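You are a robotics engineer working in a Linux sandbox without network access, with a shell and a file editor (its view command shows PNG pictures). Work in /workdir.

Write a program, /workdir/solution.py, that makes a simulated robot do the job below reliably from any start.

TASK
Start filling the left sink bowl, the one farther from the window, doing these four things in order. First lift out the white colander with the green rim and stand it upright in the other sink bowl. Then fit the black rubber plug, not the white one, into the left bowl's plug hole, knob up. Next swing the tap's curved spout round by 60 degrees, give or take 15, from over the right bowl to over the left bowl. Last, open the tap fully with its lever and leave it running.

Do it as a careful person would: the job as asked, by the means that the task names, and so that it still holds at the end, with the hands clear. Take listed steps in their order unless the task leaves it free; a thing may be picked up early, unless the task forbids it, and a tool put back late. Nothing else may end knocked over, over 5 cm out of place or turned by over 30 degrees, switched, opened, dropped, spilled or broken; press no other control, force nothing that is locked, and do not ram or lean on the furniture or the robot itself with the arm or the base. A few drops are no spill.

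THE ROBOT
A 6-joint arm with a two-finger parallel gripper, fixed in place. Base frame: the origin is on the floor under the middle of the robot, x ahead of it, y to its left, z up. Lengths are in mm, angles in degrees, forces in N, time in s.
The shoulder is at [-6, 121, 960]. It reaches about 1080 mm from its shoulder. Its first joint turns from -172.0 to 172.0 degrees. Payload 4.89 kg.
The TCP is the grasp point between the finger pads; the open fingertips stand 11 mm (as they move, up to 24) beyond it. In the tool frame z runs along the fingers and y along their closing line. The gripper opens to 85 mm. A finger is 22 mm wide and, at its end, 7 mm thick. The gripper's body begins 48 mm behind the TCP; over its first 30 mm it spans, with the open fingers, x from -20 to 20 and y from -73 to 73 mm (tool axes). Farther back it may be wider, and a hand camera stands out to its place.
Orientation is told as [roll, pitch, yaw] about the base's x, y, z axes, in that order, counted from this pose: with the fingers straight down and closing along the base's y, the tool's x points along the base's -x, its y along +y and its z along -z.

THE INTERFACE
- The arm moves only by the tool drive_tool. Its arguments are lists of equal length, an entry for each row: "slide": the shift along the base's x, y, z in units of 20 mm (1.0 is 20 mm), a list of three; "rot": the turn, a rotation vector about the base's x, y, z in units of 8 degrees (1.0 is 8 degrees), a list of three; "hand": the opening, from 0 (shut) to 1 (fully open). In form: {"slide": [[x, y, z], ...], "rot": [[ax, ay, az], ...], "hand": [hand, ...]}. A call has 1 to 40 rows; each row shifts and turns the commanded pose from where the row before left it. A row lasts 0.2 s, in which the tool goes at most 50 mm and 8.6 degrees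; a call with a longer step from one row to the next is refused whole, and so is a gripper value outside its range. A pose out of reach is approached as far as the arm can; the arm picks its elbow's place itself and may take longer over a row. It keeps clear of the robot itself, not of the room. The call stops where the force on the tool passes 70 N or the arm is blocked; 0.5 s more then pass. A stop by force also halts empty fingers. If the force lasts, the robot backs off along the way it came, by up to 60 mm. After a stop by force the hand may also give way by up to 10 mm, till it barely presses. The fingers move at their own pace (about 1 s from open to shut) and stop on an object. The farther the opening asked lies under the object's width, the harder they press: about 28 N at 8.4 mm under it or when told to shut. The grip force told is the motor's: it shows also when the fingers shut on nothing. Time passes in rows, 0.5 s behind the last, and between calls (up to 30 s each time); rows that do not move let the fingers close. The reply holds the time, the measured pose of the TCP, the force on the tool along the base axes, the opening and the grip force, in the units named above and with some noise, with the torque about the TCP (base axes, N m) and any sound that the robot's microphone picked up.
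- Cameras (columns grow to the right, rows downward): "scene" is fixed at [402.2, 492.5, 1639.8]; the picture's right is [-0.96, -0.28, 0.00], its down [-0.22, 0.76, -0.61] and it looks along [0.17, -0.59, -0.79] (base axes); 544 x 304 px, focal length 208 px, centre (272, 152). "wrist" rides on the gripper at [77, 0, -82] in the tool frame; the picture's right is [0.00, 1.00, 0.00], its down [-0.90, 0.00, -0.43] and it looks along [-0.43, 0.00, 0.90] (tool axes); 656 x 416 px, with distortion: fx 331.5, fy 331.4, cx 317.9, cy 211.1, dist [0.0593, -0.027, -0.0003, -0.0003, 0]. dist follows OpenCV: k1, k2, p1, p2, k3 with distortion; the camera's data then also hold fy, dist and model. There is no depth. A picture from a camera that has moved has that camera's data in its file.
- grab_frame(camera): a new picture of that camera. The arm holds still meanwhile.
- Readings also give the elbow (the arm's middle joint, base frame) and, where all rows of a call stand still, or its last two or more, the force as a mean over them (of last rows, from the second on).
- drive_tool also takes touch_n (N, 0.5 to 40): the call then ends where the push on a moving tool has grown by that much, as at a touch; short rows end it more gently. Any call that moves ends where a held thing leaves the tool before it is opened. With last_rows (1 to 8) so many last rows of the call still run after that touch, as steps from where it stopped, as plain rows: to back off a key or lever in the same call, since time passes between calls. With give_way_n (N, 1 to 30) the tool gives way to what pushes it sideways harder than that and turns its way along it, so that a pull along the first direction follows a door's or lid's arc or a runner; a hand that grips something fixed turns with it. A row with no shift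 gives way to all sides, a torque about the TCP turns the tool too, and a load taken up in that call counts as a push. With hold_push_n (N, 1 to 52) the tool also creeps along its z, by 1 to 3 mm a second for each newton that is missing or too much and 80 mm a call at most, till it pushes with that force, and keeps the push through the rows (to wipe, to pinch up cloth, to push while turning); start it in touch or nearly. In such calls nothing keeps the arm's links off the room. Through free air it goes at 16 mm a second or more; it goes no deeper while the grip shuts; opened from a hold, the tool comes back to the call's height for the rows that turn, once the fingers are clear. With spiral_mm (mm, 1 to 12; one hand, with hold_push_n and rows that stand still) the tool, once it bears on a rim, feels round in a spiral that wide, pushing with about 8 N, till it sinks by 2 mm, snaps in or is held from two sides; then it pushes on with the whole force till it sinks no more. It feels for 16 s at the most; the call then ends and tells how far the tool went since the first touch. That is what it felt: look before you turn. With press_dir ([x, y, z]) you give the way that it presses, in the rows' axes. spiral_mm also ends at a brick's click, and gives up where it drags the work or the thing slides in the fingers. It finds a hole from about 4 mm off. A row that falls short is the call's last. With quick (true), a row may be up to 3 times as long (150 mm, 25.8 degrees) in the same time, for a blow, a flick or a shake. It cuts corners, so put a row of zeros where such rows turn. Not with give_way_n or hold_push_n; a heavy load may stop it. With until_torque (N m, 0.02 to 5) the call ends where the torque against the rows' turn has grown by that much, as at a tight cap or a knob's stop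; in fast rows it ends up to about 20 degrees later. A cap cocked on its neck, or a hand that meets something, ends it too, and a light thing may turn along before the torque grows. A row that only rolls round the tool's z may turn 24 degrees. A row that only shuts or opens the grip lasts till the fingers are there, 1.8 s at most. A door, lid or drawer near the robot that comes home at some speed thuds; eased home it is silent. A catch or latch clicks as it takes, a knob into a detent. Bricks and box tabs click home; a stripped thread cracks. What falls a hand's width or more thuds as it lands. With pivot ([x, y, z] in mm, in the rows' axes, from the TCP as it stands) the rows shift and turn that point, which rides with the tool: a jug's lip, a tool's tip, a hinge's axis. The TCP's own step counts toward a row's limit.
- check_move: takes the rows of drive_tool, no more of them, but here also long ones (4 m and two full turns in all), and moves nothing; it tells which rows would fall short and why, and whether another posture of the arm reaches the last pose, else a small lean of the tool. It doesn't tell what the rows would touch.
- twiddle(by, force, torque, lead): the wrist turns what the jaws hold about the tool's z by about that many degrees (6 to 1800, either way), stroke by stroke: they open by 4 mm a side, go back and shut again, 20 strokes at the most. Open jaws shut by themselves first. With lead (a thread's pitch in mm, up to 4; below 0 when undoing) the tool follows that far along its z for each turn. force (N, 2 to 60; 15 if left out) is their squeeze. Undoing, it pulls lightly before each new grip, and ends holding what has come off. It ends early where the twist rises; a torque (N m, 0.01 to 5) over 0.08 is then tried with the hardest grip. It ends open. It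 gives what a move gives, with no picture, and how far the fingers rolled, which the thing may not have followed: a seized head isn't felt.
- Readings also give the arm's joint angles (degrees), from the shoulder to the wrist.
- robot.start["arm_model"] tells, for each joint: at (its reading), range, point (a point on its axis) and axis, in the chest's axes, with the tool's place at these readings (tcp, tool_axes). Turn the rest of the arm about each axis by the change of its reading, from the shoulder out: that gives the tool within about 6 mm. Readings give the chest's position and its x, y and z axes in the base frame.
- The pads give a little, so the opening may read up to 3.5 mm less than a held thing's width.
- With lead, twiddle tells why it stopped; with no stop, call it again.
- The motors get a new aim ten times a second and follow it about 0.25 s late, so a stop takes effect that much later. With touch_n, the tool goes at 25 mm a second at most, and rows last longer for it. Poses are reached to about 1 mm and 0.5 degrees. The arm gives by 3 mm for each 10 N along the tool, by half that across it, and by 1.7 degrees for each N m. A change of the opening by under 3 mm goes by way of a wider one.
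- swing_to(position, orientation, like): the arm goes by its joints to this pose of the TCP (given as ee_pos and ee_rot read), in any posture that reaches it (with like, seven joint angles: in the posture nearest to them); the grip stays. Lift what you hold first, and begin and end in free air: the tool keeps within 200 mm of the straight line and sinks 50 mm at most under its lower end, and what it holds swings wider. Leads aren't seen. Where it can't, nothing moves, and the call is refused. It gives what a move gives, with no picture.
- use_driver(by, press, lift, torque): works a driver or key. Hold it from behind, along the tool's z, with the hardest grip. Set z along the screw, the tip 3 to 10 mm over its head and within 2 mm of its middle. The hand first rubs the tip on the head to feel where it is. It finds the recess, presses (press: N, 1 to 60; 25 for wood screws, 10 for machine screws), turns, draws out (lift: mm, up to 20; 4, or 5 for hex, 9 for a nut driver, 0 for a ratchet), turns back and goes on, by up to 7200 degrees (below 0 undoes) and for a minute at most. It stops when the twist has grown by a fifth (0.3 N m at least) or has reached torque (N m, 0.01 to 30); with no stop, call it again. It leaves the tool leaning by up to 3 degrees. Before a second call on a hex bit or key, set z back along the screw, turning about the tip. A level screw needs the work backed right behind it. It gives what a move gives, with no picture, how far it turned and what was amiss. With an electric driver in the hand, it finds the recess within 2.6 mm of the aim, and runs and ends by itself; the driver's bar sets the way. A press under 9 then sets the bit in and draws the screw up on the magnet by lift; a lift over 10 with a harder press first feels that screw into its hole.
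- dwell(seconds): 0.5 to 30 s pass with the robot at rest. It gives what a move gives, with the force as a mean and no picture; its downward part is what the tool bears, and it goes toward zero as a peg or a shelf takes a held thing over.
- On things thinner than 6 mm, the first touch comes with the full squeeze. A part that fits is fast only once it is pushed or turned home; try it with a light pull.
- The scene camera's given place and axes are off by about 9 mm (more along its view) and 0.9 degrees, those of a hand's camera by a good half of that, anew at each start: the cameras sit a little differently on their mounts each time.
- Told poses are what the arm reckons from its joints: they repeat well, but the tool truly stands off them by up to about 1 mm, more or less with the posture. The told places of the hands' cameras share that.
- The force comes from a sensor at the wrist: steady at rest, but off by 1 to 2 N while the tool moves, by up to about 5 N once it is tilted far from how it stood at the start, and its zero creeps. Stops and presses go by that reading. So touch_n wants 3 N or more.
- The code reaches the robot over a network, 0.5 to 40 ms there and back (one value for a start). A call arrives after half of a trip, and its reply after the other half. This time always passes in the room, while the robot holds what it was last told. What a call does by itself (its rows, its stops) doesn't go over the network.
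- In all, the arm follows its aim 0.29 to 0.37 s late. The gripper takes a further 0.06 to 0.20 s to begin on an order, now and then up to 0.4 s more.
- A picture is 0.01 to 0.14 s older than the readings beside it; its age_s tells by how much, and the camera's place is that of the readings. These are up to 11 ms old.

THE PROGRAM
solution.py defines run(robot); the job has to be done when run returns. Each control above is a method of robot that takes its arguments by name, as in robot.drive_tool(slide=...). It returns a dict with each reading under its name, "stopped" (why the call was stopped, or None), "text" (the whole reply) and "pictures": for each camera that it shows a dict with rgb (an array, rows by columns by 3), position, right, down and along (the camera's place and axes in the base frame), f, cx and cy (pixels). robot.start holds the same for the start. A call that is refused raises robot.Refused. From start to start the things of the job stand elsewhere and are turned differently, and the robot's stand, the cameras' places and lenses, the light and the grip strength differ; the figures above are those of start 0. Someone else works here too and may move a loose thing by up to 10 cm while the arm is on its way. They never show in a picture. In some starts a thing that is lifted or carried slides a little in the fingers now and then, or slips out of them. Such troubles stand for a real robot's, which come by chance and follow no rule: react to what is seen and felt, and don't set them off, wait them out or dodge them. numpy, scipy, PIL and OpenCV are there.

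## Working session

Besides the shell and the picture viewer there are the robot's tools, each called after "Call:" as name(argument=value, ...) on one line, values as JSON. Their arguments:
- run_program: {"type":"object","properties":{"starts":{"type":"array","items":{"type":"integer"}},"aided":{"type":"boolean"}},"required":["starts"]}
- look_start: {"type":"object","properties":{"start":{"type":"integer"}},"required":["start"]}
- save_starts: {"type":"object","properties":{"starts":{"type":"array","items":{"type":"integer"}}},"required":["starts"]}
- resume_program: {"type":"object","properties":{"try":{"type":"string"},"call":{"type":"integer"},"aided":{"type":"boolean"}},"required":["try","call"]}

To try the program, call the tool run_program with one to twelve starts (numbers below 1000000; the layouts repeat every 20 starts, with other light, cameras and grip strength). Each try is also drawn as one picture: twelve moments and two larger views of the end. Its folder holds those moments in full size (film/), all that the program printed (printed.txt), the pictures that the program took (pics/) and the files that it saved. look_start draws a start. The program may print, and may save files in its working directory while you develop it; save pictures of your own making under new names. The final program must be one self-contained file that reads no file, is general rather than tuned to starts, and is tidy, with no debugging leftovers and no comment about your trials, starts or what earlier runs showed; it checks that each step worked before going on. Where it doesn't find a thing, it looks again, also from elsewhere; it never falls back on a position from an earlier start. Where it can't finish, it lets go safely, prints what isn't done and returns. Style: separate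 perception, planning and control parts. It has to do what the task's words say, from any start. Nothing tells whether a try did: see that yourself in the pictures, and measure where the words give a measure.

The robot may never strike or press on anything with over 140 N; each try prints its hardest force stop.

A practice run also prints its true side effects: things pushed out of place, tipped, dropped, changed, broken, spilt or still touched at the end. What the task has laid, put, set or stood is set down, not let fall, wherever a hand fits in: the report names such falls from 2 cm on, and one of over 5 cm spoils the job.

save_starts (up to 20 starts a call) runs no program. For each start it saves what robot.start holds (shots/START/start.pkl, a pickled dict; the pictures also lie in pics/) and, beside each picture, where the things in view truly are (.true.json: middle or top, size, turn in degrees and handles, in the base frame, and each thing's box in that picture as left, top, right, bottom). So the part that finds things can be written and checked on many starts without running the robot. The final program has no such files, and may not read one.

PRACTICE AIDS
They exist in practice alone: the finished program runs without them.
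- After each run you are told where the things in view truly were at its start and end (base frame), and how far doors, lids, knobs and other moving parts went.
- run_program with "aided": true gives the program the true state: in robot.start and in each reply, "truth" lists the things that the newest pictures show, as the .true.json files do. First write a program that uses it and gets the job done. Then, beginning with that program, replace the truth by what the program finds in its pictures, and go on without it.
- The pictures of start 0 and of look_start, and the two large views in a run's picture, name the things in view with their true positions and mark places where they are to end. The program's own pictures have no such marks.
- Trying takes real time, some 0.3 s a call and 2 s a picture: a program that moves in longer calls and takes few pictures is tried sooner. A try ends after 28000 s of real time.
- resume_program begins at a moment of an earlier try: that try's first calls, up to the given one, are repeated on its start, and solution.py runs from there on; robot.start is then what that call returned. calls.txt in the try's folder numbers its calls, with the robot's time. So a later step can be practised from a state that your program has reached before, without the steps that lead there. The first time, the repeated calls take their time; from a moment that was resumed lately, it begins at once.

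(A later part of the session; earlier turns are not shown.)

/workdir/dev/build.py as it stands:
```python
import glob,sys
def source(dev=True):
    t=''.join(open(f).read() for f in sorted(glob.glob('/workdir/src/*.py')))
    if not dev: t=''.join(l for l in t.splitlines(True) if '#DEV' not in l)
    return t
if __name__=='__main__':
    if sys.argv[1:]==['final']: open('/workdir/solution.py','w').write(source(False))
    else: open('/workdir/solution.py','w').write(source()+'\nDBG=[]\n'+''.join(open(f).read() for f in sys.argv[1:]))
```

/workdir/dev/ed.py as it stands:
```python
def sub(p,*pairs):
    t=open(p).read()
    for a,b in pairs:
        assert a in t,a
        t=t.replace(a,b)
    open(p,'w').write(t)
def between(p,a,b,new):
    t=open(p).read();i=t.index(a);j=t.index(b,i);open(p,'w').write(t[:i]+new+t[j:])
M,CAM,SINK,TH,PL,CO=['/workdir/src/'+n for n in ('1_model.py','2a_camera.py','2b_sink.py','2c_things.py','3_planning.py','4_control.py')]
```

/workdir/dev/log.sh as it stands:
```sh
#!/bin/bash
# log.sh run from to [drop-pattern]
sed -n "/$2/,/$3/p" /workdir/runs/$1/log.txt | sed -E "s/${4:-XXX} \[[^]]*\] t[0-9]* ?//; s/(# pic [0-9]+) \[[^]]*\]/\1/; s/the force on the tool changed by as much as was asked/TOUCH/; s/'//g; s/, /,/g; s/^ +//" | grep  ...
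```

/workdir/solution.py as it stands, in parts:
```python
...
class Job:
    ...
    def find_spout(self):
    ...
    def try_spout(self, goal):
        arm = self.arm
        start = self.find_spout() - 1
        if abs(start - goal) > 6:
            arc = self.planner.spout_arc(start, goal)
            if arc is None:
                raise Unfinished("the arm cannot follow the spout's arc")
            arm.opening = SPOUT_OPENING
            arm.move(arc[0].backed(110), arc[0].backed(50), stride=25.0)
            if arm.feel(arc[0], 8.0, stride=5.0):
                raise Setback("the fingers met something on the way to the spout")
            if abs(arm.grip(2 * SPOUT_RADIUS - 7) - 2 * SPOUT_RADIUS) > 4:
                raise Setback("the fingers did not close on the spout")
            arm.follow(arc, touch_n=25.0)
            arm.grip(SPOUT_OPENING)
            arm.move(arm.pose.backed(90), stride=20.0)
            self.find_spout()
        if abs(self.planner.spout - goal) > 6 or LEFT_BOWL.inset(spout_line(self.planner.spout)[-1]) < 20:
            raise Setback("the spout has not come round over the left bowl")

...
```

```bash
cd /workdir && dev/log.sh 029_start318 'Done: stand' 'Done: swing' nder | tail -62
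```

```text
# pic 22 plug [-539,126,913] t0
plug [-540.2  124.6  905.3] 0.3 1.0 [120]
route 0 30
> t91 n5  [-542.2,123.4,959.9] F [0.6,0.6,-0.3] w 40.8 el 125.4 plug [-539,126,913] t0 
> t92 n2  [-542.2,123.2,961.2] F [0.3,0.3,-0.5] w 40.8 el 125.5 plug [-539,126,913] t0 
# pic 23 plug [-539,126,913] t0
plug [-540.3  124.4  904.9] 0.3 1.0 [92]
> t94 n9 {touch_n: 6.0} [-542.6,123.2,935.3] F [0.6,0.7,-0.2] w 40.8 el 127.8 plug [-539,126,913] t0 
> t96 n3  [-542.7,123.2,935.4] F [0.4,0.9,0.2] w 20.3 el 127.8 plug [-539,126,914] t0 HELD[-1,0,22] 
> t98 n6  [-543.0,124.1,977.4] F [0.5,0.7,-1.2] w 20.3 el 123.9 plug [-539,126,955] t0 HELD[-1,-1,23] 
# pic 24 plug [-539,126,955] t0
plug [-539.9  126.2  944.4] 0.8 1.0 [48]
held change [ 0.9  0.5 -0.6] [ 0.4 -0.7 -0. ]
route 0 28
> t99 n2  [-542.9,124.1,977.3] F [0.4,0.5,-1.1] w 20.3 el 123.9 plug [-539,126,955] t0 HELD[-1,-1,23] 
route 0 28
> t104 n22  [-156.1,158.8,977.1] F [0.1,0.7,-1.0] w 20.0 el 58.8 plug [-153,160,951] t1 HELD[1,0,26] 
# pic 25 plug [-153,160,951] t1
plug [-154.2  159.4  942. ] 1.1 0.98 [51]
held change [-0.4 -0.4 -2.7] [ 0.4 -1.1 -0. ]
route 0 28
> t106 n10  [-155.9,158.8,809.5] F [0.0,0.6,-0.8] w 20.0 el 68.7 plug [-152,160,783] t1 HELD[0,-1,27] 
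# pic 26 plug [-152,160,783] t1
plug [-153.9  159.3  773.7] 1.4 0.73 [49]
route 0 28
> t108 n2  [-155.9,158.9,798.8] F [0.0,0.6,-0.3] w 20.0 el 69.0 plug [-152,160,772] t1 HELD[0,-1,27] 
> t109 n2  [-157.0,158.3,798.6] F [0.2,0.6,-0.8] w 20.0 el 69.3 plug [-153,159,772] t1 HELD[0,-1,27] 
> t111 n16 {touch_n: 10.0} [-157.2,158.1,788.9] F [0.4,0.8,0.4] w 20.0 el 69.7 plug [-154,159,763] t0 HELD[1,-1,26] stopped in row 12: TOUCH
seat at [-0.5 -0.1  4.5]
> t119 n5 {hold_push_n: 15.0,spiral_mm: 7.0,press_dir: [0,0,-1]} [-158.5,156.7,789.2] F [1.1,0.1,0.0] w 20.0 el 70.7 plug [-155,158,763] t1 HELD[1,-1,26] the tool went since the first touch: [-1.5,1.4,0.3] | stopped in row 5: it sank and bears again,or is held
seat at [-1.8 -1.5  4.8]
> t120 n3  [-158.6,156.0,789.2] F [0.3,0.7,-0.4] w 40.8 el 70.9 plug [-155,159,763] t0 
> t122 n5  [-158.9,155.9,833.9] F [0.1,0.3,-0.7] w 40.8 el 69.7 plug [-155,159,763] t0 
# pic 27 plug [-155,159,763] t0
route 0 52
route 0 59
route 0 59
> t127 n23  [-136.7,149.7,849.9] F [0.0,-0.1,0.2] w 40.8 el 51.2 plug [-155,159,763] t0 
# pic 28 plug [-155,159,763] t0
knob [-154.3  158.8  772.5] 0.87
knob [-154.7  157.2  772.5] 0.69
knob off [-1.5 -1.4  2.7]
Done: fit the black plug
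> t131 n14  [-309.5,149.5,1009.7] F [0.2,0.2,-0.1] w 85.3 el 78.2 plug [-155,159,763] t0 
> t133 n10  [-314.5,58.8,1184.8] F [1.7,2.3,0.1] w 85.3 el 112.0 plug [-155,159,763] t0 
# pic 29 plug [-155,159,763] t0
> t135 n6  [-314.6,-80.7,1185.0] F [2.6,2.6,-0.1] w 85.3 el 120.1 plug [-155,159,763] t0 
# pic 30 plug [-155,159,763] t0
angle 216.4 0.53 next -0.0
> t138 n10  [-154.1,-111.0,1153.2] F [1.2,1.5,-0.5] w 66.3 el 69.7 plug [-155,159,763] t0 
> t140 n10 {touch_n: 8.0} [-134.3,-96.4,1110.7] F [1.1,1.6,-0.7] w 66.3 el 71.0 plug [-155,159,763] t0 
> t143 n3  [-134.4,-96.4,1110.9] F [1.4,1.9,-0.4] w 24.7 el 71.2 plug [-155,159,763] t0 
> t151 n39 {touch_n: 25.0} [-155.1,64.7,1111.3] F [3.4,10.4,0.9] w 24.7 el 67.6 plug [-155,159,763] t0 
> t153 n3  [-155.1,64.8,1111.3] F [0.1,1.3,-0.1] w 66.0 el 67.6 plug [-155,159,763] t0 
> t155 n6  [-196.8,81.4,1189.2] F [0.1,0.9,-0.4] w 66.0 el 64.2 plug [-155,159,763] t0 
> t157 n7  [-309.9,81.0,1189.6] F [0.3,0.8,-0.3] w 84.8 el 83.4 plug [-155,159,763] t0 
> t159 n6  [-315.5,59.0,1185.5] F [2.1,2.4,0.0] w 84.8 el 112.1 plug [-155,159,763] t0 
# pic 31 plug [-155,159,763] t0
> t161 n6  [-314.9,-80.8,1185.8] F [2.8,2.6,-0.3] w 84.8 el 120.0 plug [-155,159,763] t0 
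# pic 32 plug [-155,159,763] t0
angle 157.1 0.47 next -0.02
Done: swing the spout over the left bowl
```

```bash
cd /workdir && python3 dev/build.py final && cmp solution.py dev/final_v2.py
```

```text
(no output)
```

Call:
run_program(starts=[300,301,302,303,304,305,306,307,308,309])

```text
start 300: the program ran to its end; ended at 185 s after 159 calls; force stops 0; side effects: none; picture: runs/030_start300/film.png
truly, at the start (base frame, mm): colander middle [724.0, 350.0, 797.0], turned -90.0 degrees; right sink bowl top [737.0, 54.0, 755.0], turned -90.0 degrees; sink plug middle [365.0, 303.0, 913.0], turned -128.0 degrees; left plug hole top [767.0, 363.0, 749.0], turned -90.0 degrees; tap spout middle [859.0, 158.0, 1091.0], turned to 62.0 degrees (shut 0.0, open 62.0); tap lever middle [898.0, 185.0, 994.0], turned to -0.0 degrees (shut 0.0, open 28.0)
truly, at the end (base frame, mm): colander middle [724.0, 60.0, 797.0], turned -88.0 degrees; right sink bowl top [737.0, 54.0, 755.0], turned -90.0 degrees; sink plug middle [768.0, 363.0, 763.0], turned -146.0 degrees; left plug hole top [767.0, 363.0, 749.0], turned -90.0 degrees; tap spout middle [847.0, 233.0, 1091.0], turned to 4.6 degrees (shut 0.0, open 62.0); tap lever middle [895.0, 189.0, 1000.0], turned to 28.0 degrees (shut 0.0, open 28.0); sink plug middle [410.0, -36.0, 913.0], turned -90.0 degrees; white plate middle [838.0, -138.0, 999.0], turned -83.0 degrees
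truly, parts that move: tap spout turns from 0 (shut) to 62 (open) degrees: 62 at the start, 4.6 to 62.9 on the way, 4.6 at the end; tap lever turns from 0 (shut) to 28 (open) degrees: -0 at the start, -0 to 28 on the way, 28 at the end
Done: find the sink
Done: stand the colander in the right bowl
Done: fit the black plug
Done: swing the spout over the left bowl
Done: open the tap

start 301: the program ran to its end; ended at 178 s after 158 calls; force stops 0; side effects: none; picture: runs/030_start301/film.png
truly, at the start (base frame, mm): colander middle [264.0, 901.0, 797.0], turned -45.0 degrees; right sink bowl top [483.0, 700.0, 755.0], turned -45.0 degrees; sink plug middle [-17.0, 769.0, 913.0], turned -136.0 degrees; left plug hole top [285.0, 940.0, 749.0], turned -45.0 degrees; tap spout middle [495.0, 861.0, 1091.0], turned to 62.0 degrees (shut 0.0, open 62.0); tap lever middle [504.0, 907.0, 994.0], turned to -0.0 degrees (shut 0.0, open 28.0); sink plug middle [223.0, 435.0, 913.0], turned -45.0 degrees
truly, at the end (base frame, mm): colander middle [473.0, 693.0, 797.0], turned -50.0 degrees; right sink bowl top [483.0, 700.0, 755.0], turned -45.0 degrees; sink plug middle [286.0, 941.0, 763.0], turned -153.0 degrees; left plug hole top [285.0, 940.0, 749.0], turned -45.0 degrees; tap spout middle [433.0, 908.0, 1091.0], turned to 2.3 degrees (shut 0.0, open 62.0); tap lever middle [500.0, 908.0, 1000.0], turned to 28.0 degrees (shut 0.0, open 28.0); sink plug middle [223.0, 435.0, 913.0], turned -45.0 degrees; white plate middle [690.0, 637.0, 999.0], turned -38.0 degrees
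truly, parts that move: tap spout turns from 0 (shut) to 62 (open) degrees: 62 at the start, 2.3 to 62 on the way, 2.3 at the end; tap lever turns from 0 (shut) to 28 (open) degrees: -0 at the start, -0 to 28 on the way, 28 at the end
Done: find the sink
Done: stand the colander in the right bowl
Done: fit the black plug
Done: swing the spout over the left bowl
Done: open the tap

start 302: the program ran to its end; ended at 183 s after 160 calls; force stops 0; side effects: none; picture: runs/030_start302/film.png
truly, at the start (base frame, mm): colander middle [872.0, -166.0, 797.0], turned -37.0 degrees; right sink bowl top [630.0, -412.0, 755.0], turned -135.0 degrees; sink plug middle [593.0, 100.0, 913.0], turned -3.0 degrees; tap spout middle [790.0, -424.0, 1091.0], turned to 62.0 degrees (shut 0.0, open 62.0); tap lever middle [836.0, -433.0, 994.0], turned to -0.0 degrees (shut 0.0, open 28.0)
truly, at the end (base frame, mm): colander middle [624.0, -401.0, 797.0], turned -38.0 degrees; right sink bowl top [630.0, -412.0, 755.0], turned -135.0 degrees; sink plug middle [868.0, -215.0, 762.0], turned -30.0 degrees; left plug hole top [869.0, -214.0, 749.0], turned -135.0 degrees; tap spout middle [837.0, -363.0, 1091.0], turned to 3.1 degrees (shut 0.0, open 62.0); tap lever middle [837.0, -429.0, 1000.0], turned to 28.0 degrees (shut 0.0, open 28.0); sink plug middle [352.0, -228.0, 913.0], turned -135.0 degrees; white plate middle [566.0, -619.0, 999.0], turned -128.0 degrees
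truly, parts that move: tap spout turns from 0 (shut) to 62 (open) degrees: 62 at the start, 3.1 to 62 on the way, 3.1 at the end; tap lever turns from 0 (shut) to 28 (open) degrees: -0 at the start, -0 to 28 on the way, 28 at the end; disinfectant pump slides from 0 (shut) to 9 (open) mm: -0 at the start, -0 to -0 on the way, -0 at the end
Done: find the sink
Done: stand the colander in the right bowl
Done: fit the black plug
Done: swing the spout over the left bowl
Done: open the tap

start 303: the program ran to its end; ended at 196 s after 177 calls; force stops 0; side effects: none; picture: runs/030_start303/film.png
truly, at the start (base frame, mm): colander middle [769.0, -197.0, 797.0], turned 127.0 degrees; right sink bowl top [524.0, -447.0, 755.0], turned -135.0 degrees; sink plug middle [515.0, -20.0, 913.0], turned 94.0 degrees; left plug hole top [763.0, -250.0, 749.0], turned -135.0 degrees; tap spout middle [684.0, -460.0, 1091.0], turned to 62.0 degrees (shut 0.0, open 62.0); tap lever middle [730.0, -469.0, 994.0], turned to -0.0 degrees (shut 0.0, open 28.0)
truly, at the end (base frame, mm): colander middle [520.0, -438.0, 797.0], turned -87.0 degrees; right sink bowl top [524.0, -447.0, 755.0], turned -135.0 degrees; sink plug middle [765.0, -250.0, 762.0], turned 79.0 degrees; left plug hole top [763.0, -250.0, 749.0], turned -135.0 degrees; tap spout middle [730.0, -398.0, 1091.0], turned to 3.3 degrees (shut 0.0, open 62.0); tap lever middle [731.0, -464.0, 1000.0], turned to 28.0 degrees (shut 0.0, open 28.0); sink plug middle [264.0, -245.0, 913.0], turned -135.0 degrees; white plate middle [460.0, -654.0, 999.0], turned -128.0 degrees
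truly, parts that move: tap spout turns from 0 (shut) to 62 (open) degrees: 62 at the start, 3.3 to 62 on the way, 3.3 at the end; tap lever turns from 0 (shut) to 28 (open) degrees: -0 at the start, -0 to 28 on the way, 28 at the end; disinfectant pump slides from 0 (shut) to 9 (open) mm: -0 at the start, -0 to -0 on the way, -0 at the end
Done: find the sink
Setback: the colander is no longer where it was
Done: stand the colander in the right bowl
Done: fit the black plug
Done: swing the spout over the left bowl
Done: open the tap

start 304: the program ran to its end; ended at 182 s after 159 calls; force stops 0; side effects: none; picture: runs/030_start304/film.png
truly, at the start (base frame, mm): colander middle [806.0, -308.0, 797.0], turned 18.0 degrees; right sink bowl top [559.0, -553.0, 755.0], turned -135.0 degrees; sink plug middle [579.0, -66.0, 913.0], turned 71.0 degrees; left plug hole top [799.0, -356.0, 749.0], turned -135.0 degrees; tap spout middle [719.0, -566.0, 1091.0], turned to 62.0 degrees (shut 0.0, open 62.0); tap lever middle [765.0, -575.0, 994.0], turned to -0.0 degrees (shut 0.0, open 28.0); sink plug middle [426.0, -225.0, 913.0], turned -135.0 degrees
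truly, at the end (base frame, mm): colander middle [549.0, -542.0, 797.0], turned 14.0 degrees; right sink bowl top [559.0, -553.0, 755.0], turned -135.0 degrees; sink plug middle [800.0, -357.0, 762.0], turned 55.0 degrees; left plug hole top [799.0, -356.0, 749.0], turned -135.0 degrees; tap spout middle [766.0, -504.0, 1091.0], turned to 3.3 degrees (shut 0.0, open 62.0); tap lever middle [767.0, -570.0, 1000.0], turned to 28.0 degrees (shut 0.0, open 28.0); white plate middle [495.0, -760.0, 999.0], turned -128.0 degrees
truly, parts that move: tap spout turns from 0 (shut) to 62 (open) degrees: 62 at the start, 3.3 to 62 on the way, 3.3 at the end; tap lever turns from 0 (shut) to 28 (open) degrees: -0 at the start, -0 to 28 on the way, 28 at the end
Done: find the sink
Done: stand the colander in the right bowl
Done: fit the black plug
Done: swing the spout over the left bowl
Done: open the tap

start 305: the program ran to its end; ended at 198 s after 174 calls; force stops 0; side effects: none; picture: runs/030_start305/film.png
truly, at the start (base frame, mm): colander middle [781.0, 486.0, 797.0], turned -59.0 degrees; right sink bowl top [787.0, 154.0, 755.0], turned -90.0 degrees; sink plug middle [458.0, 575.0, 913.0], turned -158.0 degrees; left plug hole top [817.0, 463.0, 749.0], turned -90.0 degrees; tap spout middle [909.0, 258.0, 1091.0], turned to 62.0 degrees (shut 0.0, open 62.0); tap lever middle [948.0, 285.0, 994.0], turned to -0.0 degrees (shut 0.0, open 28.0)
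truly, at the end (base frame, mm): colander middle [776.0, 153.0, 797.0], turned -23.0 degrees; right sink bowl top [787.0, 154.0, 755.0], turned -90.0 degrees; sink plug middle [818.0, 463.0, 762.0], turned 177.0 degrees; left plug hole top [817.0, 463.0, 749.0], turned -90.0 degrees; tap spout middle [898.0, 334.0, 1091.0], turned to 3.5 degrees (shut 0.0, open 62.0); tap lever middle [945.0, 289.0, 1000.0], turned to 28.0 degrees (shut 0.0, open 28.0); sink plug middle [460.0, 227.0, 913.0], turned -90.0 degrees; white plate middle [888.0, -38.0, 999.0], turned -83.0 degrees
truly, parts that move: tap spout turns from 0 (shut) to 62 (open) degrees: 62 at the start, 3.5 to 62 on the way, 3.5 at the end; tap lever turns from 0 (shut) to 28 (open) degrees: -0 at the start, -0 to 28 on the way, 28 at the end
Done: find the sink
Setback: the colander is no longer where it was
Done: stand the colander in the right bowl
Done: fit the black plug
Done: swing the spout over the left bowl
Done: open the tap

start 306: the program ran to its end; ended at 198 s after 170 calls; force stops 0; side effects: none; picture: runs/030_start306/film.png
truly, at the start (base frame, mm): colander middle [860.0, 425.0, 797.0], turned -92.0 degrees; right sink bowl top [787.0, 104.0, 755.0], turned -90.0 degrees; sink plug middle [487.0, 562.0, 913.0], turned -116.0 degrees; left plug hole top [817.0, 413.0, 749.0], turned -90.0 degrees; tap spout middle [909.0, 208.0, 1091.0], turned to 62.0 degrees (shut 0.0, open 62.0); tap lever middle [948.0, 235.0, 994.0], turned to -0.0 degrees (shut 0.0, open 28.0); sink plug middle [460.0, 248.0, 913.0], turned -90.0 degrees
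truly, at the end (base frame, mm): colander middle [775.0, 108.0, 797.0], turned -91.0 degrees; right sink bowl top [787.0, 104.0, 755.0], turned -90.0 degrees; sink plug middle [818.0, 414.0, 762.0], turned -141.0 degrees; left plug hole top [817.0, 413.0, 749.0], turned -90.0 degrees; tap spout middle [898.0, 284.0, 1091.0], turned to 3.8 degrees (shut 0.0, open 62.0); tap lever middle [945.0, 239.0, 1000.0], turned to 28.0 degrees (shut 0.0, open 28.0); sink plug middle [460.0, 248.0, 913.0], turned -90.0 degrees; white plate middle [888.0, -88.0, 999.0], turned -83.0 degrees
truly, parts that move: tap spout turns from 0 (shut) to 62 (open) degrees: 62 at the start, 3.8 to 62 on the way, 3.8 at the end; tap lever turns from 0 (shut) to 28 (open) degrees: -0 at the start, -0 to 28 on the way, 28 at the end; disinfectant pump slides from 0 (shut) to 9 (open) mm: -0 at the start, -0 to -0 on the way, -0 at the end
Done: find the sink
Setback: the colander is no longer where it was
Done: stand the colander in the right bowl
Done: fit the black plug
Done: swing the spout over the left bowl
Done: open the tap

start 307: the program ran to its end; ended at 182 s after 159 calls; force stops 0; side effects: none; picture: runs/030_start307/film.png
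truly, at the start (base frame, mm): colander middle [724.0, -229.0, 797.0], turned -135.0 degrees; right sink bowl top [524.0, -447.0, 755.0], turned -135.0 degrees; sink plug middle [408.0, -42.0, 913.0], turned 139.0 degrees; left plug hole top [763.0, -250.0, 749.0], turned -135.0 degrees; tap spout middle [684.0, -459.0, 1091.0], turned to 62.0 degrees (shut 0.0, open 62.0); tap lever middle [730.0, -469.0, 994.0], turned to -0.0 degrees (shut 0.0, open 28.0)
truly, at the end (base frame, mm): colander middle [517.0, -435.0, 797.0], turned -141.0 degrees; right sink bowl top [524.0, -447.0, 755.0], turned -135.0 degrees; sink plug middle [765.0, -251.0, 763.0], turned 129.0 degrees; left plug hole top [763.0, -250.0, 749.0], turned -135.0 degrees; tap spout middle [730.0, -398.0, 1091.0], turned to 3.3 degrees (shut 0.0, open 62.0); tap lever middle [731.0, -464.0, 1000.0], turned to 28.0 degrees (shut 0.0, open 28.0); sink plug middle [207.0, -303.0, 913.0], turned -135.0 degrees; white plate middle [460.0, -654.0, 999.0], turned -128.0 degrees
truly, parts that move: tap spout turns from 0 (shut) to 62 (open) degrees: 62 at the start, 3.3 to 62 on the way, 3.3 at the end; tap lever turns from 0 (shut) to 28 (open) degrees: -0 at the start, -0 to 28 on the way, 28 at the end; disinfectant pump slides from 0 (shut) to 9 (open) mm: -0 at the start, -0 to -0 on the way, -0 at the end
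Done: find the sink
Done: stand the colander in the right bowl
Done: fit the black plug
Done: swing the spout over the left bowl
Done: open the tap

start 308: the program ran to its end; ended at 202 s after 171 calls; force stops 0; side effects: none; picture: runs/030_start308/film.png
truly, at the start (base frame, mm): colander middle [439.0, -896.0, 797.0], turned -11.0 degrees; right sink bowl top [154.0, -837.0, 755.0], turned 180.0 degrees; sink plug middle [697.0, -577.0, 913.0], turned 108.0 degrees; left plug hole top [463.0, -867.0, 749.0], turned 180.0 degrees; tap spout middle [258.0, -959.0, 1091.0], turned to 62.0 degrees (shut 0.0, open 62.0); tap lever middle [284.0, -998.0, 994.0], turned to -0.0 degrees (shut 0.0, open 28.0); sink plug middle [297.0, -510.0, 913.0], turned 180.0 degrees
truly, at the end (base frame, mm): colander middle [158.0, -821.0, 797.0], turned -14.0 degrees; right sink bowl top [154.0, -837.0, 755.0], turned 180.0 degrees; sink plug middle [463.0, -869.0, 763.0], turned 87.0 degrees; left plug hole top [463.0, -867.0, 749.0], turned 180.0 degrees; tap spout middle [334.0, -948.0, 1091.0], turned to 3.3 degrees (shut 0.0, open 62.0); tap lever middle [288.0, -996.0, 1000.0], turned to 28.0 degrees (shut 0.0, open 28.0); white plate middle [-38.0, -938.0, 999.0], turned -173.0 degrees
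truly, parts that move: tap spout turns from 0 (shut) to 62 (open) degrees: 62 at the start, 3.3 to 62 on the way, 3.3 at the end; tap lever turns from 0 (shut) to 28 (open) degrees: -0 at the start, -0 to 28 on the way, 28 at the end
Done: find the sink
Setback: the colander is no longer where it was
Done: stand the colander in the right bowl
Done: fit the black plug
Done: swing the spout over the left bowl
Done: open the tap

start 309: the program ran to its end; ended at 176 s after 160 calls; force stops 0; side effects: none; picture: runs/030_start309/film.png
truly, at the start (base frame, mm): colander middle [733.0, 490.0, 797.0], turned -56.0 degrees; right sink bowl top [687.0, 154.0, 755.0], turned -90.0 degrees; sink plug middle [296.0, 457.0, 913.0], turned 157.0 degrees; tap spout middle [809.0, 258.0, 1091.0], turned to 62.0 degrees (shut 0.0, open 62.0); tap lever middle [848.0, 285.0, 994.0], turned to -0.0 degrees (shut 0.0, open 28.0); sink plug middle [360.0, 119.0, 913.0], turned -90.0 degrees
truly, at the end (base frame, mm): colander middle [671.0, 156.0, 797.0], turned -54.0 degrees; right sink bowl top [687.0, 154.0, 755.0], turned -90.0 degrees; sink plug middle [718.0, 463.0, 762.0], turned 132.0 degrees; left plug hole top [717.0, 463.0, 749.0], turned -90.0 degrees; tap spout middle [798.0, 334.0, 1091.0], turned to 4.1 degrees (shut 0.0, open 62.0); tap lever middle [845.0, 289.0, 1000.0], turned to 28.0 degrees (shut 0.0, open 28.0); sink plug middle [360.0, 119.0, 913.0], turned -90.0 degrees; white plate middle [788.0, -38.0, 999.0], turned -83.0 degrees
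truly, parts that move: tap spout turns from 0 (shut) to 62 (open) degrees: 62 at the start, 4.1 to 62 on the way, 4.1 at the end; tap lever turns from 0 (shut) to 28 (open) degrees: -0 at the start, -0 to 28 on the way, 28 at the end; disinfectant pump slides from 0 (shut) to 9 (open) mm: -0 at the start, -0 to -0 on the way, -0 at the end
Done: find the sink
Done: stand the colander in the right bowl
Done: fit the black plug
Done: swing the spout over the left bowl
Done: open the tap
```

```bash
cd /workdir/dev && cat > e10.py <<'EOF'
from ed import *
sub(CO,("""        start = self.find_spout() - 1
""","""        start = self.find_spout() - 2  # so that the closing fingers draw it off its stop
"""))
EOF
python3 e10.py && cd .. && python3 dev/build.py final && cp solution.py dev/final_v3.py
```

```text
(no output)
```

Call:
run_program(starts=[310,312,313,314,315,316,317,319,331,338,320,335])

```text
start 310: the program ran to its end; ended at 199 s after 172 calls; force stops 0; side effects: none; picture: runs/031_start310/film.png
truly, at the start (base frame, mm): colander middle [833.0, 391.0, 797.0], turned -17.0 degrees; right sink bowl top [837.0, 54.0, 755.0], turned -90.0 degrees; sink plug middle [438.0, 317.0, 913.0], turned -179.0 degrees; left plug hole top [867.0, 363.0, 749.0], turned -90.0 degrees; tap spout middle [959.0, 158.0, 1091.0], turned to 62.0 degrees (shut 0.0, open 62.0); tap lever middle [998.0, 185.0, 994.0], turned to -0.0 degrees (shut 0.0, open 28.0)
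truly, at the end (base frame, mm): colander middle [825.0, 57.0, 797.0], turned -9.0 degrees; right sink bowl top [837.0, 54.0, 755.0], turned -90.0 degrees; sink plug middle [868.0, 363.0, 763.0], turned 166.0 degrees; left plug hole top [867.0, 363.0, 749.0], turned -90.0 degrees; tap spout middle [948.0, 235.0, 1091.0], turned to 2.8 degrees (shut 0.0, open 62.0); tap lever middle [995.0, 189.0, 1000.0], turned to 28.0 degrees (shut 0.0, open 28.0); sink plug middle [510.0, 2.0, 913.0], turned -90.0 degrees; white plate middle [938.0, -138.0, 999.0], turned -83.0 degrees
truly, parts that move: tap spout turns from 0 (shut) to 62 (open) degrees: 62 at the start, 2.8 to 62 on the way, 2.8 at the end; tap lever turns from 0 (shut) to 28 (open) degrees: -0 at the start, -0 to 28 on the way, 28 at the end
Done: find the sink
Setback: the colander is no longer where it was
Done: stand the colander in the right bowl
Done: fit the black plug
Done: swing the spout over the left bowl
Done: open the tap

start 312: the program ran to its end; ended at 185 s after 166 calls; force stops 0; side effects: none; picture: runs/031_start312/film.png
truly, at the start (base frame, mm): colander middle [761.0, 522.0, 797.0], turned -108.0 degrees; right sink bowl top [737.0, 254.0, 755.0], turned -90.0 degrees; sink plug middle [353.0, 687.0, 913.0], turned -29.0 degrees; left plug hole top [767.0, 563.0, 749.0], turned -90.0 degrees; tap spout middle [859.0, 358.0, 1091.0], turned to 62.0 degrees (shut 0.0, open 62.0); tap lever middle [898.0, 385.0, 994.0], turned to -0.0 degrees (shut 0.0, open 28.0)
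truly, at the end (base frame, mm): colander middle [725.0, 258.0, 797.0], turned -92.0 degrees; right sink bowl top [737.0, 254.0, 755.0], turned -90.0 degrees; sink plug middle [768.0, 563.0, 763.0], turned -69.0 degrees; left plug hole top [767.0, 563.0, 749.0], turned -90.0 degrees; tap spout middle [848.0, 435.0, 1091.0], turned to 3.1 degrees (shut 0.0, open 62.0); tap lever middle [895.0, 389.0, 1000.0], turned to 28.0 degrees (shut 0.0, open 28.0); sink plug middle [410.0, 350.0, 913.0], turned -90.0 degrees; white plate middle [838.0, 62.0, 999.0], turned -83.0 degrees
truly, parts that move: tap spout turns from 0 (shut) to 62 (open) degrees: 62 at the start, 3.1 to 62 on the way, 3.1 at the end; tap lever turns from 0 (shut) to 28 (open) degrees: -0 at the start, -0 to 28 on the way, 28 at the end
Done: find the sink
Done: stand the colander in the right bowl
Done: fit the black plug
Done: swing the spout over the left bowl
Done: open the tap

start 313: the program ran to its end; ended at 190 s after 180 calls; force stops 0; side effects: none; picture: runs/031_start313/film.png
truly, at the start (base frame, mm): colander middle [827.0, -203.0, 797.0], turned -85.0 degrees; right sink bowl top [630.0, -412.0, 755.0], turned -135.0 degrees; sink plug middle [606.0, 12.0, 913.0], turned 97.0 degrees; left plug hole top [869.0, -214.0, 749.0], turned -135.0 degrees; tap spout middle [790.0, -424.0, 1091.0], turned to 62.0 degrees (shut 0.0, open 62.0); tap lever middle [836.0, -433.0, 994.0], turned to -0.0 degrees (shut 0.0, open 28.0)
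truly, at the end (base frame, mm): colander middle [622.0, -403.0, 797.0], turned 6.0 degrees; right sink bowl top [630.0, -412.0, 755.0], turned -135.0 degrees; sink plug middle [870.0, -216.0, 762.0], turned 83.0 degrees; left plug hole top [869.0, -214.0, 749.0], turned -135.0 degrees; tap spout middle [837.0, -363.0, 1091.0], turned to 2.8 degrees (shut 0.0, open 62.0); tap lever middle [837.0, -429.0, 1000.0], turned to 28.0 degrees (shut 0.0, open 28.0); sink plug middle [329.0, -251.0, 913.0], turned -135.0 degrees; white plate middle [566.0, -619.0, 999.0], turned -128.0 degrees
truly, parts that move: tap spout turns from 0 (shut) to 62 (open) degrees: 62 at the start, 2.8 to 62 on the way, 2.8 at the end; tap lever turns from 0 (shut) to 28 (open) degrees: -0 at the start, -0 to 28 on the way, 28 at the end; disinfectant pump slides from 0 (shut) to 9 (open) mm: -0 at the start, -0 to -0 on the way, -0 at the end
Done: find the sink
Setback: the colander is no longer where it was
Done: stand the colander in the right bowl
Done: fit the black plug
Done: swing the spout over the left bowl
Done: open the tap

start 314: the program ran to its end; ended at 180 s after 158 calls; force stops 0; side effects: none; picture: runs/031_start314/film.png
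truly, at the start (base frame, mm): colander middle [795.0, -239.0, 797.0], turned -123.0 degrees; right sink bowl top [559.0, -482.0, 755.0], turned -135.0 degrees; sink plug middle [566.0, 54.0, 913.0], turned -39.0 degrees; tap spout middle [719.0, -495.0, 1091.0], turned to 62.0 degrees (shut 0.0, open 62.0); tap lever middle [765.0, -504.0, 994.0], turned to -0.0 degrees (shut 0.0, open 28.0); sink plug middle [378.0, -202.0, 913.0], turned -135.0 degrees
truly, at the end (base frame, mm): colander middle [551.0, -473.0, 797.0], turned -125.0 degrees; right sink bowl top [559.0, -482.0, 755.0], turned -135.0 degrees; sink plug middle [800.0, -285.0, 763.0], turned -59.0 degrees; left plug hole top [799.0, -285.0, 749.0], turned -135.0 degrees; tap spout middle [765.0, -434.0, 1091.0], turned to 3.5 degrees (shut 0.0, open 62.0); tap lever middle [767.0, -499.0, 1000.0], turned to 28.0 degrees (shut 0.0, open 28.0); sink plug middle [378.0, -202.0, 913.0], turned -135.0 degrees; white plate middle [495.0, -689.0, 999.0], turned -128.0 degrees
truly, parts that move: tap spout turns from 0 (shut) to 62 (open) degrees: 62 at the start, 3.5 to 62 on the way, 3.5 at the end; tap lever turns from 0 (shut) to 28 (open) degrees: -0 at the start, -0 to 28 on the way, 28 at the end; disinfectant pump slides from 0 (shut) to 9 (open) mm: -0 at the start, -0 to -0 on the way, -0 at the end
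Done: find the sink
Done: stand the colander in the right bowl
Done: fit the black plug
Done: swing the spout over the left bowl
Done: open the tap

start 315: the program ran to its end; ended at 187 s after 160 calls; force stops 0; side effects: none; picture: runs/031_start315/film.png
truly, at the start (base frame, mm): colander middle [385.0, -731.0, 797.0], turned 39.0 degrees; right sink bowl top [54.0, -737.0, 755.0], turned 180.0 degrees; sink plug middle [344.0, -383.0, 913.0], turned -116.0 degrees; left plug hole top [363.0, -767.0, 749.0], turned 180.0 degrees; tap spout middle [159.0, -859.0, 1091.0], turned to 62.0 degrees (shut 0.0, open 62.0); tap lever middle [185.0, -898.0, 994.0], turned to -0.0 degrees (shut 0.0, open 28.0)
truly, at the end (base frame, mm): colander middle [57.0, -724.0, 797.0], turned 36.0 degrees; right sink bowl top [54.0, -737.0, 755.0], turned 180.0 degrees; sink plug middle [363.0, -768.0, 763.0], turned -132.0 degrees; left plug hole top [363.0, -767.0, 749.0], turned 180.0 degrees; tap spout middle [233.0, -847.0, 1091.0], turned to 4.5 degrees (shut 0.0, open 62.0); tap lever middle [189.0, -895.0, 1000.0], turned to 28.0 degrees (shut 0.0, open 28.0); sink plug middle [-70.0, -410.0, 913.0], turned 180.0 degrees; white plate middle [-137.0, -838.0, 999.0], turned -173.0 degrees
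truly, parts that move: tap spout turns from 0 (shut) to 62 (open) degrees: 62 at the start, 4.5 to 62 on the way, 4.5 at the end; tap lever turns from 0 (shut) to 28 (open) degrees: -0 at the start, -0 to 28 on the way, 28 at the end; disinfectant pump slides from 0 (shut) to 9 (open) mm: -0 at the start, -0 to -0 on the way, -0 at the end
Done: find the sink
Done: stand the colander in the right bowl
Done: fit the black plug
Done: swing the spout over the left bowl
Done: open the tap

start 316: the program ran to its end; ended at 187 s after 158 calls; force stops 0; side effects: none; picture: runs/031_start316/film.png
truly, at the start (base frame, mm): colander middle [844.0, -281.0, 797.0], turned 35.0 degrees; right sink bowl top [559.0, -482.0, 755.0], turned -135.0 degrees; sink plug middle [556.0, -25.0, 913.0], turned -86.0 degrees; left plug hole top [799.0, -285.0, 749.0], turned -135.0 degrees; tap spout middle [719.0, -495.0, 1091.0], turned to 62.0 degrees (shut 0.0, open 62.0); tap lever middle [765.0, -504.0, 994.0], turned to -0.0 degrees (shut 0.0, open 28.0); sink plug middle [262.0, -318.0, 913.0], turned -135.0 degrees
truly, at the end (base frame, mm): colander middle [554.0, -471.0, 797.0], turned 39.0 degrees; right sink bowl top [559.0, -482.0, 755.0], turned -135.0 degrees; sink plug middle [801.0, -284.0, 763.0], turned -106.0 degrees; left plug hole top [799.0, -285.0, 749.0], turned -135.0 degrees; tap spout middle [765.0, -434.0, 1091.0], turned to 4.2 degrees (shut 0.0, open 62.0); tap lever middle [767.0, -499.0, 1000.0], turned to 28.0 degrees (shut 0.0, open 28.0); sink plug middle [262.0, -318.0, 913.0], turned -135.0 degrees; white plate middle [495.0, -689.0, 999.0], turned -128.0 degrees
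truly, parts that move: tap spout turns from 0 (shut) to 62 (open) degrees: 62 at the start, 4.2 to 62 on the way, 4.2 at the end; tap lever turns from 0 (shut) to 28 (open) degrees: -0 at the start, -0 to 28 on the way, 28 at the end; disinfectant pump slides from 0 (shut) to 9 (open) mm: -0 at the start, -0 to -0 on the way, -0 at the end
Done: find the sink
Done: stand the colander in the right bowl
Done: fit the black plug
Done: swing the spout over the left bowl
Done: open the tap

start 317: the program ran to its end; ended at 187 s after 160 calls; force stops 0; side effects: none; picture: runs/031_start317/film.png
truly, at the start (base frame, mm): colander middle [800.0, 494.0, 797.0], turned -178.0 degrees; right sink bowl top [737.0, 154.0, 755.0], turned -90.0 degrees; sink plug middle [383.0, 565.0, 913.0], turned 74.0 degrees; left plug hole top [767.0, 463.0, 749.0], turned -90.0 degrees; tap spout middle [859.0, 258.0, 1091.0], turned to 62.0 degrees (shut 0.0, open 62.0); tap lever middle [898.0, 285.0, 994.0], turned to -0.0 degrees (shut 0.0, open 28.0)
truly, at the end (base frame, mm): colander middle [725.0, 157.0, 797.0], turned 178.0 degrees; right sink bowl top [737.0, 154.0, 755.0], turned -90.0 degrees; sink plug middle [768.0, 463.0, 763.0], turned 49.0 degrees; left plug hole top [767.0, 463.0, 749.0], turned -90.0 degrees; tap spout middle [848.0, 334.0, 1091.0], turned to 4.0 degrees (shut 0.0, open 62.0); tap lever middle [895.0, 289.0, 1000.0], turned to 28.0 degrees (shut 0.0, open 28.0); sink plug middle [410.0, 267.0, 913.0], turned -90.0 degrees; white plate middle [838.0, -38.0, 999.0], turned -83.0 degrees
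truly, parts that move: tap spout turns from 0 (shut) to 62 (open) degrees: 62 at the start, 4 to 62 on the way, 4 at the end; tap lever turns from 0 (shut) to 28 (open) degrees: -0 at the start, -0 to 28 on the way, 28 at the end
Done: find the sink
Done: stand the colander in the right bowl
Done: fit the black plug
Done: swing the spout over the left bowl
Done: open the tap

start 319: the program ran to its end; ended at 216 s after 199 calls; force stops 0; side effects: none; picture: runs/031_start319/film.png
truly, at the start (base frame, mm): colander middle [675.0, 323.0, 797.0], turned -17.0 degrees; right sink bowl top [687.0, 54.0, 755.0], turned -90.0 degrees; sink plug middle [313.0, 602.0, 913.0], turned -60.0 degrees; left plug hole top [717.0, 363.0, 749.0], turned -90.0 degrees; tap spout middle [809.0, 159.0, 1091.0], turned to 62.0 degrees (shut 0.0, open 62.0); tap lever middle [848.0, 185.0, 994.0], turned to -0.0 degrees (shut 0.0, open 28.0); white plate middle [788.0, -137.0, 999.0], turned -83.0 degrees
truly, at the end (base frame, mm): colander middle [676.0, 58.0, 797.0], turned 12.0 degrees; right sink bowl top [687.0, 54.0, 755.0], turned -90.0 degrees; sink plug middle [718.0, 363.0, 762.0], turned -113.0 degrees; left plug hole top [717.0, 363.0, 749.0], turned -90.0 degrees; tap spout middle [798.0, 235.0, 1091.0], turned to 3.1 degrees (shut 0.0, open 62.0); tap lever middle [845.0, 189.0, 1000.0], turned to 28.0 degrees (shut 0.0, open 28.0); sink plug middle [360.0, 238.0, 913.0], turned -90.0 degrees; white plate middle [788.0, -137.0, 999.0], turned -83.0 degrees
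truly, parts that move: tap spout turns from 0 (shut) to 62 (open) degrees: 62 at the start, 3 to 62 on the way, 3.1 at the end; tap lever turns from 0 (shut) to 28 (open) degrees: -0 at the start, -0 to 28 on the way, 28 at the end; store cupboard drawer slides from 0 (shut) to 595 (open) mm: 0 at the start, 0 to 0 on the way, 0 at the end
Done: find the sink
Done: stand the colander in the right bowl
Setback: a move ended early: stopped in row 11: the held thing left the tool; the commanded pose is now the measured one
Done: fit the black plug
Done: swing the spout over the left bowl
Done: open the tap

start 331: the program ran to its end; ended at 180 s after 159 calls; force stops 0; side effects: none; picture: runs/031_start331/film.png
truly, at the start (base frame, mm): colander middle [724.0, -300.0, 797.0], turned -135.0 degrees; right sink bowl top [524.0, -518.0, 755.0], turned -135.0 degrees; sink plug middle [426.0, -75.0, 913.0], turned -133.0 degrees; left plug hole top [763.0, -321.0, 749.0], turned -135.0 degrees; tap spout middle [684.0, -530.0, 1091.0], turned to 62.0 degrees (shut 0.0, open 62.0); tap lever middle [730.0, -539.0, 994.0], turned to -0.0 degrees (shut 0.0, open 28.0); sink plug middle [316.0, -264.0, 913.0], turned -135.0 degrees
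truly, at the end (base frame, mm): colander middle [518.0, -508.0, 797.0], turned -135.0 degrees; right sink bowl top [524.0, -518.0, 755.0], turned -135.0 degrees; sink plug middle [764.0, -322.0, 763.0], turned -143.0 degrees; left plug hole top [763.0, -321.0, 749.0], turned -135.0 degrees; tap spout middle [731.0, -469.0, 1091.0], turned to 3.1 degrees (shut 0.0, open 62.0); tap lever middle [731.0, -535.0, 1000.0], turned to 28.0 degrees (shut 0.0, open 28.0); sink plug middle [316.0, -264.0, 913.0], turned -135.0 degrees; white plate middle [460.0, -725.0, 999.0], turned -128.0 degrees
truly, parts that move: tap spout turns from 0 (shut) to 62 (open) degrees: 62 at the start, 3.1 to 62 on the way, 3.1 at the end; tap lever turns from 0 (shut) to 28 (open) degrees: -0 at the start, -0 to 28 on the way, 28 at the end; disinfectant pump slides from 0 (shut) to 9 (open) mm: -0 at the start, -0 to -0 on the way, -0 at the end
Done: find the sink
Done: stand the colander in the right bowl
Done: fit the black plug
Done: swing the spout over the left bowl
Done: open the tap

start 338: the program ran to its end; ended at 181 s after 160 calls; force stops 0; side effects: none; picture: runs/031_start338/film.png
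truly, at the start (base frame, mm): colander middle [350.0, -724.0, 797.0], turned 180.0 degrees; right sink bowl top [54.0, -737.0, 755.0], turned 180.0 degrees; sink plug middle [331.0, -382.0, 913.0], turned -121.0 degrees; left plug hole top [363.0, -767.0, 749.0], turned 180.0 degrees; tap spout middle [158.0, -859.0, 1091.0], turned to 62.0 degrees (shut 0.0, open 62.0); tap lever middle [184.0, -898.0, 994.0], turned to -0.0 degrees (shut 0.0, open 28.0)
truly, at the end (base frame, mm): colander middle [55.0, -724.0, 797.0], turned -179.0 degrees; right sink bowl top [54.0, -737.0, 755.0], turned 180.0 degrees; sink plug middle [362.0, -768.0, 762.0], turned -137.0 degrees; left plug hole top [363.0, -767.0, 749.0], turned 180.0 degrees; tap spout middle [234.0, -848.0, 1091.0], turned to 3.3 degrees (shut 0.0, open 62.0); tap lever middle [188.0, -895.0, 1000.0], turned to 28.0 degrees (shut 0.0, open 28.0); white plate middle [-138.0, -838.0, 999.0], turned -173.0 degrees
truly, parts that move: tap spout turns from 0 (shut) to 62 (open) degrees: 62 at the start, 3.3 to 62 on the way, 3.3 at the end; tap lever turns from 0 (shut) to 28 (open) degrees: -0 at the start, -0 to 28 on the way, 28 at the end; disinfectant pump slides from 0 (shut) to 9 (open) mm: -0 at the start, -0 to -0 on the way, -0 at the end
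Done: find the sink
Done: stand the colander in the right bowl
Done: fit the black plug
Done: swing the spout over the left bowl
Done: open the tap

start 320: the program ran to its end; ended at 181 s after 161 calls; force stops 0; side effects: none; picture: runs/031_start320/film.png
truly, at the start (base frame, mm): colander middle [724.0, 350.0, 797.0], turned -90.0 degrees; right sink bowl top [737.0, 54.0, 755.0], turned -90.0 degrees; sink plug middle [365.0, 303.0, 913.0], turned -128.0 degrees; left plug hole top [767.0, 363.0, 749.0], turned -90.0 degrees; tap spout middle [859.0, 158.0, 1091.0], turned to 62.0 degrees (shut 0.0, open 62.0); tap lever middle [898.0, 185.0, 994.0], turned to -0.0 degrees (shut 0.0, open 28.0)
truly, at the end (base frame, mm): colander middle [725.0, 56.0, 797.0], turned -95.0 degrees; right sink bowl top [737.0, 54.0, 755.0], turned -90.0 degrees; sink plug middle [768.0, 363.0, 763.0], turned -143.0 degrees; left plug hole top [767.0, 363.0, 749.0], turned -90.0 degrees; tap spout middle [848.0, 234.0, 1091.0], turned to 3.6 degrees (shut 0.0, open 62.0); tap lever middle [895.0, 189.0, 1000.0], turned to 28.0 degrees (shut 0.0, open 28.0); sink plug middle [410.0, -36.0, 913.0], turned -90.0 degrees; white plate middle [838.0, -138.0, 999.0], turned -83.0 degrees
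truly, parts that move: tap spout turns from 0 (shut) to 62 (open) degrees: 62 at the start, 3.6 to 62 on the way, 3.6 at the end; tap lever turns from 0 (shut) to 28 (open) degrees: -0 at the start, -0 to 28 on the way, 28 at the end
Done: find the sink
Done: stand the colander in the right bowl
Done: fit the black plug
Done: swing the spout over the left bowl
Done: open the tap

start 335: the program ran to its end; ended at 184 s after 160 calls; force stops 0; side effects: none; picture: runs/031_start335/film.png
truly, at the start (base frame, mm): colander middle [385.0, -731.0, 797.0], turned 39.0 degrees; right sink bowl top [54.0, -737.0, 755.0], turned 180.0 degrees; sink plug middle [344.0, -383.0, 913.0], turned -116.0 degrees; left plug hole top [363.0, -767.0, 749.0], turned 180.0 degrees; tap spout middle [158.0, -859.0, 1091.0], turned to 62.0 degrees (shut 0.0, open 62.0); tap lever middle [184.0, -898.0, 994.0], turned to -0.0 degrees (shut 0.0, open 28.0); sink plug middle [-70.0, -410.0, 913.0], turned 180.0 degrees; white plate middle [-138.0, -838.0, 999.0], turned -173.0 degrees
truly, at the end (base frame, mm): colander middle [57.0, -728.0, 797.0], turned 36.0 degrees; right sink bowl top [54.0, -737.0, 755.0], turned 180.0 degrees; sink plug middle [363.0, -768.0, 763.0], turned -131.0 degrees; left plug hole top [363.0, -767.0, 749.0], turned 180.0 degrees; tap spout middle [234.0, -848.0, 1091.0], turned to 3.9 degrees (shut 0.0, open 62.0); tap lever middle [188.0, -895.0, 1000.0], turned to 28.0 degrees (shut 0.0, open 28.0); sink plug middle [-70.0, -410.0, 913.0], turned 180.0 degrees; white plate middle [-138.0, -838.0, 999.0], turned -173.0 degrees
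truly, parts that move: tap spout turns from 0 (shut) to 62 (open) degrees: 62 at the start, 3.9 to 62 on the way, 3.9 at the end; tap lever turns from 0 (shut) to 28 (open) degrees: -0 at the start, -0 to 28 on the way, 28 at the end
Done: find the sink
Done: stand the colander in the right bowl
Done: fit the black plug
Done: swing the spout over the left bowl
Done: open the tap
```

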